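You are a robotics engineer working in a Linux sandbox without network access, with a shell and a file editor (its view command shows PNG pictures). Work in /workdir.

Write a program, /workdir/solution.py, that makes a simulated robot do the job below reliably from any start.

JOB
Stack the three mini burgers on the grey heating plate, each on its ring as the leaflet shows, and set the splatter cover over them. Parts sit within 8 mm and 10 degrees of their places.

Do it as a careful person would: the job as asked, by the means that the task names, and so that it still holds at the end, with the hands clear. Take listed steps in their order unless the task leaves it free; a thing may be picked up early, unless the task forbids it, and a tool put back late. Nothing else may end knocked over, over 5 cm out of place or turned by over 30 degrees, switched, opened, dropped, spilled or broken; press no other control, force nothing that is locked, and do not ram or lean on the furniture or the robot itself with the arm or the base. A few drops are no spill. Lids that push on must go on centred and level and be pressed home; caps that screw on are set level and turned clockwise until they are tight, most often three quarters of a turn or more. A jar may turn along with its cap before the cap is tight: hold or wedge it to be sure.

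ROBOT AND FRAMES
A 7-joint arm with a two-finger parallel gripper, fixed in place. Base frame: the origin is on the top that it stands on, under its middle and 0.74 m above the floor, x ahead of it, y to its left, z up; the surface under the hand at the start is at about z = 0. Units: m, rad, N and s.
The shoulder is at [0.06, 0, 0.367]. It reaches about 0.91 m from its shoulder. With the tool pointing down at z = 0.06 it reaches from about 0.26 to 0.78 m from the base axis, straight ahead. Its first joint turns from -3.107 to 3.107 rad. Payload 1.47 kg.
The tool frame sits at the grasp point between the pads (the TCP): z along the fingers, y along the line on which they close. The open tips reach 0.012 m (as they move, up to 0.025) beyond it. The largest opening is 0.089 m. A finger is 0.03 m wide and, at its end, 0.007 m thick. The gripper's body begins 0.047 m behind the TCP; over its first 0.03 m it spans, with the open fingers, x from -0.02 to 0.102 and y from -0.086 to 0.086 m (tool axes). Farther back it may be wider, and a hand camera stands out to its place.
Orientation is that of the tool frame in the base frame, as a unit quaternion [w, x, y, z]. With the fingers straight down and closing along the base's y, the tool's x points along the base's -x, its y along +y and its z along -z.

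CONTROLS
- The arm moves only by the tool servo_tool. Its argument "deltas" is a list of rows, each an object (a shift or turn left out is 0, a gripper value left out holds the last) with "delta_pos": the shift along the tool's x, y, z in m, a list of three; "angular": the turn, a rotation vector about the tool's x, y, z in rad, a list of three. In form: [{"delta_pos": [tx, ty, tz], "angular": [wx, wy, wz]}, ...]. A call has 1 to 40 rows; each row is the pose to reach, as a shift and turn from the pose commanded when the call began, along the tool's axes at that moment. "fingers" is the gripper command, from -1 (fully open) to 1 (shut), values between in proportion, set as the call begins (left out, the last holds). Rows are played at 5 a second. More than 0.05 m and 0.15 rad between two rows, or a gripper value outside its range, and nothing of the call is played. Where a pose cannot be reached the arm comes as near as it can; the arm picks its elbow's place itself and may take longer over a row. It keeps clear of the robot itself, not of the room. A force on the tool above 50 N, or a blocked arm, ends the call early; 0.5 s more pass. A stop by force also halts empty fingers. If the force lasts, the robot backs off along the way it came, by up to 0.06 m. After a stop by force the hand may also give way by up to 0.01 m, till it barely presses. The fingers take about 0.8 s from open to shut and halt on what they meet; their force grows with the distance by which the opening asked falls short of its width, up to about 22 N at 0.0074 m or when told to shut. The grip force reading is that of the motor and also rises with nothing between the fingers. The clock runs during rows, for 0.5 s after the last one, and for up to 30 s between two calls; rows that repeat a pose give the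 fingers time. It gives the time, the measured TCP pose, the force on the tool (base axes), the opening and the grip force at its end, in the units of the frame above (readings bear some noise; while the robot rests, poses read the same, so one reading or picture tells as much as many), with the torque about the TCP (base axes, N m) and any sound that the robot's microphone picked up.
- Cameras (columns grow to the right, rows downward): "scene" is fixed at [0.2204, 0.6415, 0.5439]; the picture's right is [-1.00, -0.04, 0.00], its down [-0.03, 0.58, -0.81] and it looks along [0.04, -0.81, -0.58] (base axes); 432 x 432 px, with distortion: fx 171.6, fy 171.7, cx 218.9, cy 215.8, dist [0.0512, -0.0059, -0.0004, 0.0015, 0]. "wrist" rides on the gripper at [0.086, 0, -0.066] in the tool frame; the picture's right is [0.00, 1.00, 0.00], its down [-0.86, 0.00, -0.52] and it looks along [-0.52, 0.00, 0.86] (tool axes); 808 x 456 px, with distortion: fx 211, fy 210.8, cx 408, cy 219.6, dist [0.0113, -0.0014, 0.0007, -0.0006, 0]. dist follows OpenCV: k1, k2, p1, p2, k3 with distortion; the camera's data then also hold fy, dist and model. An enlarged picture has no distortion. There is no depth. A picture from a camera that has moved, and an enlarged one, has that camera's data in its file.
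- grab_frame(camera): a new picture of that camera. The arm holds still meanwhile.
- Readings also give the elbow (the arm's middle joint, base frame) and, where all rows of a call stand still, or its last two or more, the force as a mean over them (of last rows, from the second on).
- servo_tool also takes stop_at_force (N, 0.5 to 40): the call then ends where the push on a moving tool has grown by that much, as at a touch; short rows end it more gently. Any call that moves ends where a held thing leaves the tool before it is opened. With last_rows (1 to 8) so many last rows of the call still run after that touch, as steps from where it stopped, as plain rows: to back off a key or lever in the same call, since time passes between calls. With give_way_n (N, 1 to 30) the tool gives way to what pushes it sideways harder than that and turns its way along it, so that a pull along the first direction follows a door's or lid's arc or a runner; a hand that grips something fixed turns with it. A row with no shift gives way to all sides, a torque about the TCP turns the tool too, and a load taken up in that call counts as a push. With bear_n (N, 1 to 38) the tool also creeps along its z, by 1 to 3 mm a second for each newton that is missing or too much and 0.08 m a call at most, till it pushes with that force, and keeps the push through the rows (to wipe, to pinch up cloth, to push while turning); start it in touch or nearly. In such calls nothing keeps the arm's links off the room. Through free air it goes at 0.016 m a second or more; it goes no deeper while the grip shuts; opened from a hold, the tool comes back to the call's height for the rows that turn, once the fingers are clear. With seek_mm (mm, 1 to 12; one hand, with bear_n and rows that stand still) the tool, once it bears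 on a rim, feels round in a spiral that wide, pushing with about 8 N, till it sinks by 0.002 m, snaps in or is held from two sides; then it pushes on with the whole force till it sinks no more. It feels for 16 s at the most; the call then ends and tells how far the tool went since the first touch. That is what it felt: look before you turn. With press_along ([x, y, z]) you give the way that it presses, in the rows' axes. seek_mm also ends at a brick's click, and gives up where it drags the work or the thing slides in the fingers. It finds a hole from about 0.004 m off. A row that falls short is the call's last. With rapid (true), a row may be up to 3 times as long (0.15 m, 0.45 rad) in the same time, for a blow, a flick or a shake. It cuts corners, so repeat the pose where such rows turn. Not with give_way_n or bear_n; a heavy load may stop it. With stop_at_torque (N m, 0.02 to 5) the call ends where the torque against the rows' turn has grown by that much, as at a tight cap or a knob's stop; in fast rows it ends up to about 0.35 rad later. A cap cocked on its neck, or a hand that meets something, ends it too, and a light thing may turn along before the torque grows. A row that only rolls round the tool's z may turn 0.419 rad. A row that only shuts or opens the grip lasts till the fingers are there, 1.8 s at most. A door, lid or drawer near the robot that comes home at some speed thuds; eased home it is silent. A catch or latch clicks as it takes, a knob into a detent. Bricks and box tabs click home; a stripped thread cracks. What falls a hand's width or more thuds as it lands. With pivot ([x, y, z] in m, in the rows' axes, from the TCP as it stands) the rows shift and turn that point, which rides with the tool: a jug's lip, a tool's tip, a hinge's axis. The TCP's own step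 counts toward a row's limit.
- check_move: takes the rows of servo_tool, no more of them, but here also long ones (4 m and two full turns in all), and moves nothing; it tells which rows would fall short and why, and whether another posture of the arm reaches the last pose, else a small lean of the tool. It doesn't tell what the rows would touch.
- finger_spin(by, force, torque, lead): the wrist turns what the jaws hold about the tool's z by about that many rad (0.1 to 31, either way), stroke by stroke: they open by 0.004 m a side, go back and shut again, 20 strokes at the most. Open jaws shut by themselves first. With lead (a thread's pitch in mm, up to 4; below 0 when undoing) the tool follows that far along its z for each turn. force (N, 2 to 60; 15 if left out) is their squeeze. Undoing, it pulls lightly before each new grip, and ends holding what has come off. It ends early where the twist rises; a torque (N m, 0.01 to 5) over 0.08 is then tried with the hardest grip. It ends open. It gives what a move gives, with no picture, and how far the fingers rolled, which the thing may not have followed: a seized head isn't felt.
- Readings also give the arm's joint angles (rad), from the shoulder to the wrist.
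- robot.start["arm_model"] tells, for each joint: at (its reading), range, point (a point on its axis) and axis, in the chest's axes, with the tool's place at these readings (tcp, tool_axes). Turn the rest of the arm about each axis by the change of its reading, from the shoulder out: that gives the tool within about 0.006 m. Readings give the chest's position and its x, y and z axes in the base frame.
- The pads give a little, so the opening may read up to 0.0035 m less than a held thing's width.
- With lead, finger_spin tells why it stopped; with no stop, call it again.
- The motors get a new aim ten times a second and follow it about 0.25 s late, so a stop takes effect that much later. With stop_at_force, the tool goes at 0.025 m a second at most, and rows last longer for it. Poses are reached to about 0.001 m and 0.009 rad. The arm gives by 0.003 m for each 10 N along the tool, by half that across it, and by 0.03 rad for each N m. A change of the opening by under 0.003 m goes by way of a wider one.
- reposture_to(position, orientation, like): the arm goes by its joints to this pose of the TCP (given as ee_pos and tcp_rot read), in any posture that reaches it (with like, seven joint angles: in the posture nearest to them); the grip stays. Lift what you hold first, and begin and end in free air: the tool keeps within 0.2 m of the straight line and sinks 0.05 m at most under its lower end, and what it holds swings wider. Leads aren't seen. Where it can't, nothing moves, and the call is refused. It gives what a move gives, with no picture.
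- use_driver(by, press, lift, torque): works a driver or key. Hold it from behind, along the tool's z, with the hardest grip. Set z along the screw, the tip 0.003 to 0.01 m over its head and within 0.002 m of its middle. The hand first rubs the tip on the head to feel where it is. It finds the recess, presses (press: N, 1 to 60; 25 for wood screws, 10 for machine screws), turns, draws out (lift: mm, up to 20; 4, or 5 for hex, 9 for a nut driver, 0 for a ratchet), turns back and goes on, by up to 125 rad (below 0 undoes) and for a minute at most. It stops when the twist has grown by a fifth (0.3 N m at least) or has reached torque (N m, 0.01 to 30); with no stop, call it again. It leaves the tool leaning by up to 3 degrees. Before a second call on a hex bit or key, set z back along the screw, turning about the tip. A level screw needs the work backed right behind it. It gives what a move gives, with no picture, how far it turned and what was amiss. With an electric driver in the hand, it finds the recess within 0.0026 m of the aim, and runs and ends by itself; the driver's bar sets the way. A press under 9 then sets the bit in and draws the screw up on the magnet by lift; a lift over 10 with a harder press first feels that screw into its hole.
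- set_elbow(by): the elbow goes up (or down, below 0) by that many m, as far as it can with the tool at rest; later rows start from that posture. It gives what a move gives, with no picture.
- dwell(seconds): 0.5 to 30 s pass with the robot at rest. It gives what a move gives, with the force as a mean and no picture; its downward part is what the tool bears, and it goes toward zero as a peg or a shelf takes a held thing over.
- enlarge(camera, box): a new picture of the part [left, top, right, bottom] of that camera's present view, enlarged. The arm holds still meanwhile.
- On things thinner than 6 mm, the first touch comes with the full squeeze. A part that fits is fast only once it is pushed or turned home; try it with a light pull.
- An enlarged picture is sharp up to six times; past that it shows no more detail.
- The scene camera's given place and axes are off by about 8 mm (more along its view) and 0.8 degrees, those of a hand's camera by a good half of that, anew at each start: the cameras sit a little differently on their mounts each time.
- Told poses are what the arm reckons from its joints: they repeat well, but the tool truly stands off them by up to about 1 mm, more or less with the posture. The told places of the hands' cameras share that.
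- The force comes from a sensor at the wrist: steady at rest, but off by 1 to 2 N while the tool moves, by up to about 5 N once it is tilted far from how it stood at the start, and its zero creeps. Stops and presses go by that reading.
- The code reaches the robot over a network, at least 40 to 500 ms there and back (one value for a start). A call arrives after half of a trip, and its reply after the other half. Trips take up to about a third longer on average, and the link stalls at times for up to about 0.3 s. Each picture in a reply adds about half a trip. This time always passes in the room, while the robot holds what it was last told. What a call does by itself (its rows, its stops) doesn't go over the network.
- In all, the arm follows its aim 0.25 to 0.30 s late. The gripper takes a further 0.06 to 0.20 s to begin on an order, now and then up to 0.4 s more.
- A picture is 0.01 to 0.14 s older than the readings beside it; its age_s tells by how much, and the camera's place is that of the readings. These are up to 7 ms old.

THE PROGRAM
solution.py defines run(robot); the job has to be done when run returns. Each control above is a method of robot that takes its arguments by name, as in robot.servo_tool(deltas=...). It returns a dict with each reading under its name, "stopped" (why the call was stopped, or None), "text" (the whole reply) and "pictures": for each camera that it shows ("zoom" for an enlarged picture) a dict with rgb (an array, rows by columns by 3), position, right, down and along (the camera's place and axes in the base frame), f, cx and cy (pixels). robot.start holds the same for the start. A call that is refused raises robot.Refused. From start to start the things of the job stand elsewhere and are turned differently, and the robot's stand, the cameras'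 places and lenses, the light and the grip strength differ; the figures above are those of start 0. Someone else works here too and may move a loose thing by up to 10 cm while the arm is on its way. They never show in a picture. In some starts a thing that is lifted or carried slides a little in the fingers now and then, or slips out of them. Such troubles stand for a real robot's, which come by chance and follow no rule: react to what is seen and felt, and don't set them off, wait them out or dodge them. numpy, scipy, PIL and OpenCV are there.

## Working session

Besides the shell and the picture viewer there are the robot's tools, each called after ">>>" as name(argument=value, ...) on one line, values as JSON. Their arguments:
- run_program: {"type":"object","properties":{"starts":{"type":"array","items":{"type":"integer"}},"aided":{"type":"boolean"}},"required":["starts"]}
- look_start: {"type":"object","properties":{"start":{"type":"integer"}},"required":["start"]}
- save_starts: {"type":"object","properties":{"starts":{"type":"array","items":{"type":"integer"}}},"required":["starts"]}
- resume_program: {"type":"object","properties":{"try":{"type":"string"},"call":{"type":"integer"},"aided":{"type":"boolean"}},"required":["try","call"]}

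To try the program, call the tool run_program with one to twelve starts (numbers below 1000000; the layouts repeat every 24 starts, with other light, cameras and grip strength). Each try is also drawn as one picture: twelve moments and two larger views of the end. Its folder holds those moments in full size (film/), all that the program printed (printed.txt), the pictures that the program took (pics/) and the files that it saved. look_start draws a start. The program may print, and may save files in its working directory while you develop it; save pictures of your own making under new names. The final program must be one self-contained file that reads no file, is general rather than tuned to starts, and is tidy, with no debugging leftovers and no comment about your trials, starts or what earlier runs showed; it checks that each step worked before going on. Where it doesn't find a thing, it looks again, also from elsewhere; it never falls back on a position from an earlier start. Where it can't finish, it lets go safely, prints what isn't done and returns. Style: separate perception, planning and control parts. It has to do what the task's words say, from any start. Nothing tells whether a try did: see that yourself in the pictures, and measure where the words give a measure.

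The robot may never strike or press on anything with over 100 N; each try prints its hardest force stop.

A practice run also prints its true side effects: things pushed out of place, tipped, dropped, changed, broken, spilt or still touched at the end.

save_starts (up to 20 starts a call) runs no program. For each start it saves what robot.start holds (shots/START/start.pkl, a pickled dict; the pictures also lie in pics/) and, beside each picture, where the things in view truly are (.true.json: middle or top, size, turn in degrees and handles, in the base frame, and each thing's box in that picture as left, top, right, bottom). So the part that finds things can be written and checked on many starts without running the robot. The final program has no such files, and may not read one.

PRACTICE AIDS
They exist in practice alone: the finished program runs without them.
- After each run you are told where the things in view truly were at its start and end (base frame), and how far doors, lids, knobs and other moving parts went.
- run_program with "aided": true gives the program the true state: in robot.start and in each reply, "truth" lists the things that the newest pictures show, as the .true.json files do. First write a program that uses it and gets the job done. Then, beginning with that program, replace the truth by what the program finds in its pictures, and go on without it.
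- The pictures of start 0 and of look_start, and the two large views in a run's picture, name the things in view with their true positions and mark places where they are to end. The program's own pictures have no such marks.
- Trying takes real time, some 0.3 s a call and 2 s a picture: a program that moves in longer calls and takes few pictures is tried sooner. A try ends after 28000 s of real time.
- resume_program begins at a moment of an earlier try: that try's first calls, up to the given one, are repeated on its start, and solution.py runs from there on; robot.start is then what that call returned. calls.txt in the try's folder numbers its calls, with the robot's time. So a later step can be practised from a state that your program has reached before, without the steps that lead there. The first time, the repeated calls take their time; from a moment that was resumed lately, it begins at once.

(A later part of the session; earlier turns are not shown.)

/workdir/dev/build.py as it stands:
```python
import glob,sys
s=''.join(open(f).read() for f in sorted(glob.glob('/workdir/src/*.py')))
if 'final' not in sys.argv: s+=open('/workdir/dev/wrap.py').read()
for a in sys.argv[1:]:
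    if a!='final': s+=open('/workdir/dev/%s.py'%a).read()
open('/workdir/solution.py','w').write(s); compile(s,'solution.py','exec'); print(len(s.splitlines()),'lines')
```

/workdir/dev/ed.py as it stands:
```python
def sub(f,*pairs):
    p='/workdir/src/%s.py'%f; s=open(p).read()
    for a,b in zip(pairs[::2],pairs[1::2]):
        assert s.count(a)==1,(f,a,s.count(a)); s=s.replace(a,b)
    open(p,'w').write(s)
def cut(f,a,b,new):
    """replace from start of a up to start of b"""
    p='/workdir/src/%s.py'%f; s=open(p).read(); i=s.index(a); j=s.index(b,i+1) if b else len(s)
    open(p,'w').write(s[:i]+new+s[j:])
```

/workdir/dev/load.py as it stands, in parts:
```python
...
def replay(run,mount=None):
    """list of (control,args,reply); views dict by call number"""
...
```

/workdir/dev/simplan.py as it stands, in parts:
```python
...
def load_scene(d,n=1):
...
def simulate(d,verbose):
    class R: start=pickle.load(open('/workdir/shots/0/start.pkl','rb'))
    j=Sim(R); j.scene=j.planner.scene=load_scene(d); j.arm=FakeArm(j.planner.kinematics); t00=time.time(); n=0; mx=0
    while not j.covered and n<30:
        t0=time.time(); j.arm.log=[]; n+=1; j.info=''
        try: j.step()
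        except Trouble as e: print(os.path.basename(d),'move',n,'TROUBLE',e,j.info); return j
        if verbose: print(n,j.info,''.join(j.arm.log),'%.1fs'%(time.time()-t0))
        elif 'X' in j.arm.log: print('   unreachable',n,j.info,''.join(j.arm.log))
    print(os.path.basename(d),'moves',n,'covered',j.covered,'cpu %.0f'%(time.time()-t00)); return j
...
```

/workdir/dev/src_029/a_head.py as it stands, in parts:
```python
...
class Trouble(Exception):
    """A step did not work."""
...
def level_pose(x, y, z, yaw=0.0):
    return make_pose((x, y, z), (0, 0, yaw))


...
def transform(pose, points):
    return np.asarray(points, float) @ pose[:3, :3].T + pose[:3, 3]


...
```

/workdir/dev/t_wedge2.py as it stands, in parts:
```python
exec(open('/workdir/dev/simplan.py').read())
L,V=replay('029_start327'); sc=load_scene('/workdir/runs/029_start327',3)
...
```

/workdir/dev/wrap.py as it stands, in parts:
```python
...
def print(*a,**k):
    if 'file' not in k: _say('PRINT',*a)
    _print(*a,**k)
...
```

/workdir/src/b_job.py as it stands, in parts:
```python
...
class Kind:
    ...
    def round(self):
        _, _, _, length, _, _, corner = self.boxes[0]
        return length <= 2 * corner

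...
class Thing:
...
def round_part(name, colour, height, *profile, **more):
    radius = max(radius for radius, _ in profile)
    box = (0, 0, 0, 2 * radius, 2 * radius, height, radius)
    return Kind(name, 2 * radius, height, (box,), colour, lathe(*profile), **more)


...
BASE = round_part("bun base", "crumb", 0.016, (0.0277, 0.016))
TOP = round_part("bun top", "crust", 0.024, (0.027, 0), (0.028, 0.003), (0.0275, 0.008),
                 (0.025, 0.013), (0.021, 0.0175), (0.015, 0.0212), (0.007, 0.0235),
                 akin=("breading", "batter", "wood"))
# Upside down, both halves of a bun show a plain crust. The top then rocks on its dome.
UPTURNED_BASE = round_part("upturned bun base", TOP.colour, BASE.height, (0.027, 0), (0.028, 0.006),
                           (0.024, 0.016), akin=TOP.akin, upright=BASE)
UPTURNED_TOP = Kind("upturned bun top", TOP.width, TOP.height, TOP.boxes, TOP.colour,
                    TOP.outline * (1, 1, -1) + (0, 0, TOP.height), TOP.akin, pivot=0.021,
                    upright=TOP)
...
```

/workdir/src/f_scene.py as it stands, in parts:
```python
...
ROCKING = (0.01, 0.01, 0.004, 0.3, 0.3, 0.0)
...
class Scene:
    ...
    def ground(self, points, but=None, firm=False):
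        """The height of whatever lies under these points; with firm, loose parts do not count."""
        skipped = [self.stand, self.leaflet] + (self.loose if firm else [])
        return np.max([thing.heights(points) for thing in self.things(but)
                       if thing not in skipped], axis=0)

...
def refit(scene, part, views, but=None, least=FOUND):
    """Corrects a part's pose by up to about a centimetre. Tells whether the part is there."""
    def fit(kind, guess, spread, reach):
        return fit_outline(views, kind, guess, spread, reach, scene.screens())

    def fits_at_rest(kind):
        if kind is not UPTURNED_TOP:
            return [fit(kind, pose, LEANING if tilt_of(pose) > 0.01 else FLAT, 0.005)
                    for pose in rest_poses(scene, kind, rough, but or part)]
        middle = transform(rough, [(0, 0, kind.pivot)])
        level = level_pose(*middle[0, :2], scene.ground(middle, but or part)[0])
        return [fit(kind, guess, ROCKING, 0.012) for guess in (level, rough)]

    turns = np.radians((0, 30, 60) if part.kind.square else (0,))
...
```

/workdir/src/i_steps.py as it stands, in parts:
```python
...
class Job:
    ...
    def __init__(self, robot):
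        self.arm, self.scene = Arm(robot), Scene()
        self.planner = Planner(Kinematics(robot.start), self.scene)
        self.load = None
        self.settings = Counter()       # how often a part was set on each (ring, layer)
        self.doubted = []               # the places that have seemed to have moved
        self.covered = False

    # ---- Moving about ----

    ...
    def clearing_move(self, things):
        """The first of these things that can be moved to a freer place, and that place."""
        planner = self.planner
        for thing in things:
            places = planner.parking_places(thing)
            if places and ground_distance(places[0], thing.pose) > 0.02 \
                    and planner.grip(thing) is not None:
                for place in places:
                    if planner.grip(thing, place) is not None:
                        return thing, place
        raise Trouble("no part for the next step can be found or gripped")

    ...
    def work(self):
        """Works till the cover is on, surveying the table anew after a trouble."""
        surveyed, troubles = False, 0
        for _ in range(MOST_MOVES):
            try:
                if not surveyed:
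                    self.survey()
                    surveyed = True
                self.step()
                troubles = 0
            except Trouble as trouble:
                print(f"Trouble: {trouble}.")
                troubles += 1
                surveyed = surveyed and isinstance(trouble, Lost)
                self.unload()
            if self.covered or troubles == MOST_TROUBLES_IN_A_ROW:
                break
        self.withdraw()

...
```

```bash
cd /workdir && cat > /tmp/t3.py <<'E'
import glob,re,collections,numpy as np
for d in sorted(glob.glob('runs/02[789]_*')+glob.glob('runs/03[034]_*')):
    try: T=open(d+'/dev.txt').read().splitlines()
    except: continue
    kind=None; G=collections.defaultdict(list); left=[]; g=None
    for l in T:
        m=re.search(r'find (.*?) \d True',l)
        if m: kind=m[1]
        m=re.search(r'squeeze (\S+) (\S+) (\S+)',l)
        if m: g=float(m[3]); G[kind].append(g)
        if 'left the tool' in l: left.append('%s@%.1f'%(kind[-6:],g))
        if 'not in the hand' in l: left.append('LOST')
    print(d[5:],' '.join('%s %s'%(k.split()[-1][:3] if k!='bun base' else 'bas',np.round([min(v),np.median(v)],1).tolist()) for k,v in G.items() if k in('bun base','bun top','patty','onion ring','cheddar square')),left)
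E
python /tmp/t3.py | cut -c1-260
```

```text
028_start208 bas [1.1, 1.4] pat [3.9, 5.0] squ [3.7, 4.0] rin [4.5, 4.5] top [0.7, 0.8] ['n base@1.7', 'un top@0.8', 'un top@0.8']
028_start212 bas [1.1, 1.3] pat [6.3, 6.8] squ [4.5, 6.0] rin [7.7, 7.7] ['n base@1.3', 'square@7.3', 'LOST']
028_start213 top [1.0, 1.0] bas [1.0, 1.5] pat [5.0, 5.2] rin [7.9, 7.9] squ [4.4, 4.7] ['un top@1.1', 'un top@1.0']
028_start214 top [1.0, 1.2] bas [1.0, 1.1] pat [5.0, 5.4] rin [7.0, 7.0] squ [4.8, 5.7] ['patty@6.2', 'LOST', 'patty@5.9', 'LOST', 'un top@1.3', 'un top@1.0', 'LOST']
028_start215 bas [0.7, 0.7] pat [4.3, 4.8] squ [4.5, 4.6] rin [2.7, 2.7] top [0.6, 0.9] ['square@4.6', ' slice@1.5', 'un top@1.1', 'LOST', 'un top@0.6', 'un top@1.3']
028_start216 bas [0.8, 1.1] pat [6.5, 6.6] squ [4.6, 5.3] rin [8.5, 8.5] top [0.6, 1.4] ['un top@1.2', 'LOST', 'un top@0.6']
028_start217 bas [0.5, 1.2] pat [4.5, 5.4] rin [4.3, 4.3] squ [4.1, 5.0] top [0.2, 0.9] ['n base@1.2', 'n base@1.1']
028_start218 bas [1.2, 1.5] pat [4.3, 4.4] squ [3.6, 3.6] rin [4.9, 4.9] top [0.9, 1.0] ['LOST']
028_start219 top [0.6, 0.8] bas [0.8, 0.9] pat [5.1, 5.1] rin [6.0, 6.0] squ [4.7, 5.2] ['un top@0.9', 'LOST', 'n base@0.8', 'un top@1.0', 'un top@0.7', 'un top@0.7', 'un top@0.6']
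028_start220 pat [6.0, 6.6] bas [1.3, 1.5] squ [5.4, 5.5] rin [8.0, 8.0] top [0.9, 1.0] ['n base@1.3', ' slice@1.1']
028_start221 top [0.9, 1.2] bas [1.3, 1.5] pat [5.5, 5.7] squ [5.3, 5.8] rin [8.1, 8.1] ['un top@6.6', 'n base@1.5', 'un top@1.2']
028_start232 bas [0.7, 1.0] pat [4.8, 5.2] squ [5.1, 5.4] rin [5.4, 5.4] top [0.7, 0.8] ['un top@0.8', 'un top@0.7']
029_start324 bas [1.0, 1.0] pat [4.9, 5.2] squ [3.9, 4.2] rin [6.1, 6.1] top [0.6, 0.8] ['n base@1.0', 'un top@0.8', 'un top@1.4']
029_start325 bas [1.2, 1.3] pat [4.8, 5.3] rin [6.6, 6.6] squ [4.4, 4.8] top [0.2, 1.1] []
029_start326 bas [0.5, 1.1] pat [3.8, 5.4] squ [4.9, 6.0] rin [5.2, 5.2] top [0.6, 0.9] ['n base@1.1', 'un top@0.9']
029_start327 bas [0.5, 1.1] pat [3.8, 5.0] squ [4.2, 4.7] rin [8.1, 8.1] top [1.0, 1.1] ['un top@1.6', 'LOST', 'un top@1.1', 'LOST']
029_start328 bas [0.7, 0.9] pat [5.5, 6.5] squ [5.8, 6.0] rin [7.7, 7.7] top [0.8, 1.2] ['n base@0.7', 'un top@1.2']
029_start329 bas [1.5, 1.5] pat [5.5, 6.1] squ [3.8, 5.5] rin [3.8, 3.8] top [1.0, 1.1] []
029_start330 bas [1.0, 1.2] pat [4.6, 5.4] squ [4.8, 5.1] rin [8.3, 8.3] top [0.5, 1.2] [' slice@1.5', 'n base@1.1', 'un top@1.2']
029_start331 bas [0.4, 1.5] pat [6.4, 6.6] rin [2.7, 2.7] squ [4.4, 5.0] top [1.5, 1.5] []
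029_start332 bas [0.7, 1.4] pat [5.3, 6.3] squ [4.6, 5.2] rin [7.8, 7.8] top [0.2, 1.3] ['n base@1.8']
029_start333 top [0.8, 1.0] bas [1.1, 1.3] pat [4.3, 5.9] rin [8.1, 8.1] squ [4.3, 5.1] ['un top@1.1']
029_start334 top [0.8, 1.2] bas [1.0, 1.6] pat [5.3, 6.1] rin [10.7, 10.7] squ [5.9, 6.5] ['un top@0.8', 'n base@1.0']
029_start335 bas [0.9, 1.4] pat [4.9, 5.6] squ [4.5, 4.9] rin [8.3, 8.3] top [0.5, 1.0] ['n base@1.4', 'un top@5.7', 'un top@0.5']
030_start214 top [0.4, 0.8] ['un top@0.9', 'un top@0.9']
030_start215 top [0.5, 0.9] ['un top@0.7', 'un top@0.8', 'un top@1.9', 'un top@1.4', 'un top@0.9', 'LOST']
030_start216 top [0.8, 1.3] ['un top@1.1', 'un top@1.1', 'un top@0.8']
030_start218 top [0.7, 1.0] ['un top@0.7', 'un top@1.3']
030_start219 top [0.1, 1.2] ['un top@1.6', 'LOST', 'un top@1.0', 'LOST', 'un top@0.7']
030_start327 top [0.4, 1.2] ['un top@1.2', 'LOST', 'un top@1.5', 'LOST']
030_start336 top [0.3, 1.2] ['un top@1.2', 'un top@1.5', 'LOST', 'un top@1.4', 'LOST']
030_start340 top [0.9, 1.2] ['un top@1.1', 'un top@0.9']
033_start312 top [0.8, 0.8] bas [1.3, 1.3] []
033_start313 top [0.5, 1.2] bas [1.5, 1.8] pat [5.9, 6.5] rin [8.1, 8.1] squ [5.7, 7.8] ['ed bun@0.5', 'un top@0.5', 'un top@0.5', ' cover@16.3', 'LOST']
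033_start314 top [0.6, 0.6] bas [1.3, 1.6] pat [4.9, 4.9] ['ed bun@1.4', 'LOST', 'fillet@5.3', 'LOST']
033_start315 top [0.9, 1.2] bas [0.6, 1.2] ['un top@0.9']
033_start316 top [0.9, 1.1] pat [5.8, 6.2] bas [1.3, 1.5] squ [5.4, 5.8] rin [7.9, 7.9] ['un top@1.5', 'un top@0.9']
033_start317 top [0.6, 1.0] bas [1.1, 1.2] pat [5.0, 6.1] squ [4.1, 4.2] rin [4.2, 6.2] ['un top@1.7', 'LOST', 'un top@0.6', 'un top@1.2', 'LOST']
033_start318 top [1.0, 1.4] bas [1.5, 1.5] ['un top@1.8', 'LOST']
033_start319 top [1.0, 1.2] bas [1.1, 1.2] ['ed bun@1.2', 'ed bun@0.9', 'n base@1.1']
034_start312 top [0.7, 1.1] bas [0.8, 1.2] pat [5.4, 6.0] squ [4.5, 4.7] rin [8.6, 8.6] ['un top@0.9']
034_start314 top [0.7, 0.8] bas [0.9, 1.2] pat [3.9, 4.8] rin [3.5, 4.8] squ [3.9, 4.2] ['n base@1.1', 'patty@4.9', 'LOST', 'n ring@6.1', 'LOST', 'patty@5.0', 'LOST']
034_start315 top [0.6, 0.9] bas [1.0, 1.3] pat [5.0, 5.4] rin [4.3, 4.3] squ [4.1, 4.7] ['un top@0.8', 'n base@1.0', 'un top@1.4', 'LOST', 'un top@1.3', 'un top@1.4', 'un top@1.4']
034_start317 top [0.6, 1.4] bas [0.8, 1.2] pat [5.6, 5.9] squ [4.0, 4.4] rin [7.8, 7.8] ['n base@1.3', 'LOST', 'square@4.0', 'LOST', 'LOST', 'un top@1.5']
034_start318 top [1.2, 1.3] bas [0.5, 1.3] ['n base@1.4']
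034_start319 top [0.7, 1.1] bas [1.0, 1.2] pat [5.0, 5.2] squ [4.1, 4.9] rin [6.4, 6.4] ['un top@1.3', 'un top@1.3']
034_start320 top [0.8, 1.0] bas [1.0, 1.2] pat [5.0, 5.1] squ [4.7, 4.8] rin [3.9, 3.9] ['un top@0.9', 'un top@1.1', 'un top@1.1']
034_start321 top [0.6, 1.1] bas [1.0, 1.2] pat [4.8, 4.9] squ [4.2, 4.6] rin [6.5, 6.5] ['n base@1.3', 'LOST', 'un top@0.9', 'un top@1.5', 'LOST', 'un top@1.2', 'un top@1.0', 'LOST']
034_start322 top [0.6, 0.9] pat [5.8, 6.5] bas [0.7, 1.1] squ [6.6, 6.6] rin [5.2, 5.2] ['LOST', 'n base@1.3', ' slice@1.3', 'LOST', 'patty@5.8', 'patty@5.8', 'LOST', 'un top@0.9', 'LOST']
034_start323 top [0.5, 1.2] pat [5.2, 5.5] bas [1.3, 1.5] squ [5.0, 6.0] rin [7.1, 7.1] ['un top@1.5', 'un top@0.9', 'n base@1.3', 'un top@1.2']
```

```bash
cd /workdir; ls dev
```

```text
a.png
b.png
build.py
calls.py
col.py
creep.py
diag.py
ds.pkl
ed.py
exp_flip.py
exp_profile.py
exp_resume.py
exp_seed.py
exp_soft.py
exp_top.py
exp_upturn.py
fitstat.py
geo.py
geo2.py
gripstat.py
kin.py
label.py
lib0.py
load.py
m0.png
m1.png
m2.png
mont.py
mount0.npy
plot.py
refused.py
sheet.py
simplan.py
slips.py
softstat.py
sol_025.py
sol_026_final.py
src_025
src_029
survey_only.py
t_face.py
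t_flat.py
t_flat2.py
t_flip.py
t_turn.py
t_walls.py
t_wedge.py
t_wedge2.py
tab.py
tones
tplot.py
train.py
truth.py
wrap.py
```

```bash
cd /workdir && python - <<'E'
exec(open('dev/ed.py').read())
sub('b_job','''UPTURNED_BASE = round_part("upturned bun base", TOP.colour, BASE.height, (0.027, 0), (0.028, 0.006),
                           (0.024, 0.016), akin=TOP.akin, upright=BASE)''',
'''UPTURNED_BASE = round_part("upturned bun base", TOP.colour, BASE.height, (0.027, 0), (0.028, 0.005),
                           (0.0275, 0.011), (0.024, 0.016), akin=TOP.akin, upright=BASE)''')
sub('f_scene','''        return [fit(kind, guess, ROCKING, 0.012) for guess in (level, rough)]
''','''        lowest = scene.ground(middle, but or part, firm=True)[0] - 0.005
        fits = [fit(kind, guess, ROCKING, 0.012) for guess in (level, rough)]
        return [each for each in fits if transform(each.pose, kind.outline)[:, 2].min() > lowest]
''')
sub('i_steps','''        self.covered = False

    # ---- Moving''','''        self.guessing = True            # whether something went wrong since the last survey
        self.covered = False

    # ---- Moving''',
'''        """The first of these things that can be moved to a freer place, and that place."""
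        planner = self.planner
''','''        """The first of these things that can be moved to a freer place, and that place."""
        planner = self.planner
        if self.guessing:
            raise Trouble("nothing can be cleared away without a new look at the table")
''',
'''                    surveyed = True
''','''                    surveyed, self.guessing = True, False
''',
'''                surveyed = surveyed and isinstance(trouble, Lost)
''','''                surveyed, self.guessing = surveyed and isinstance(trouble, Lost), True
''')
E
sed -i 's/j=Sim(R); j.scene/j=Sim(R); j.guessing=False; j.scene/' dev/simplan.py
cat > /tmp/t4.py <<'E'
exec(open('/workdir/dev/simplan.py').read())
import re
for d in sorted(glob.glob('/workdir/runs/034_start*')):
    T=open(d+'/dev.txt').read()
    ns=sorted({(int(m[0]),m[1]) for m in re.findall(r'#(\d+) find upturned bun \w+ 1 True at \[(.*?)\]',T)})
    L,V=replay(d); out=[]
    for n,at in ns:
        v=V[n]; at=np.array([float(x) for x in at.split()])
        t=min([t for t in v.truth if t.kind in (BASE,TOP)],key=lambda t:np.linalg.norm(t.centre[:2]-at[:2]))
        sc=load_scene(d,1); sc.loose=[]
        r=''
        for k in (UPTURNED_TOP,UPTURNED_BASE,TOP):
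            p=Thing(k,level_pose(at[0]+.002,at[1]-.002,max(0,t.centre[2]-.011)))
            ok=refit(sc,p,[v]); r+='.' if ok and p.kind.upright is t.kind else 'X(%s,%s)'%(ok,p.kind.name)
        out.append('%d%s%s'%(n,t.kind.name[4],r))
    print(d[-3:],out)
E
python /tmp/t4.py; awk 'length>100' src/*.py
```

```text
312 ['105t...', '108t...', '141b...', '144b...']
314 ['111t...', '114t...']
315 ['103t...', '106t...', '247b...', '250b...', '302t...', '308t...', '328t...', '330t...', '333t...']
317 ['113t...', '116t...', '248b...', '251b...', '267b...', '270b...']
318 ['101t...', '104t...', '143b...', '226b...', '229b...', '251b...', '273b...', '276b...']
319 ['122t...', '125t...']
320 ['107b...', '109t...', '112t...', '136b...', '213b...', '235b...', '238b...']
321 ['105t...', '108t...', '133t...', '136t...']
322 ['104t...', '107t...', '142t...', '145t...']
323 ['101t...', '104t...', '129t...', '132t...']
```

```bash
cd /workdir && python dev/build.py && cp -r src dev/src_035
```

```text
2213 lines
```

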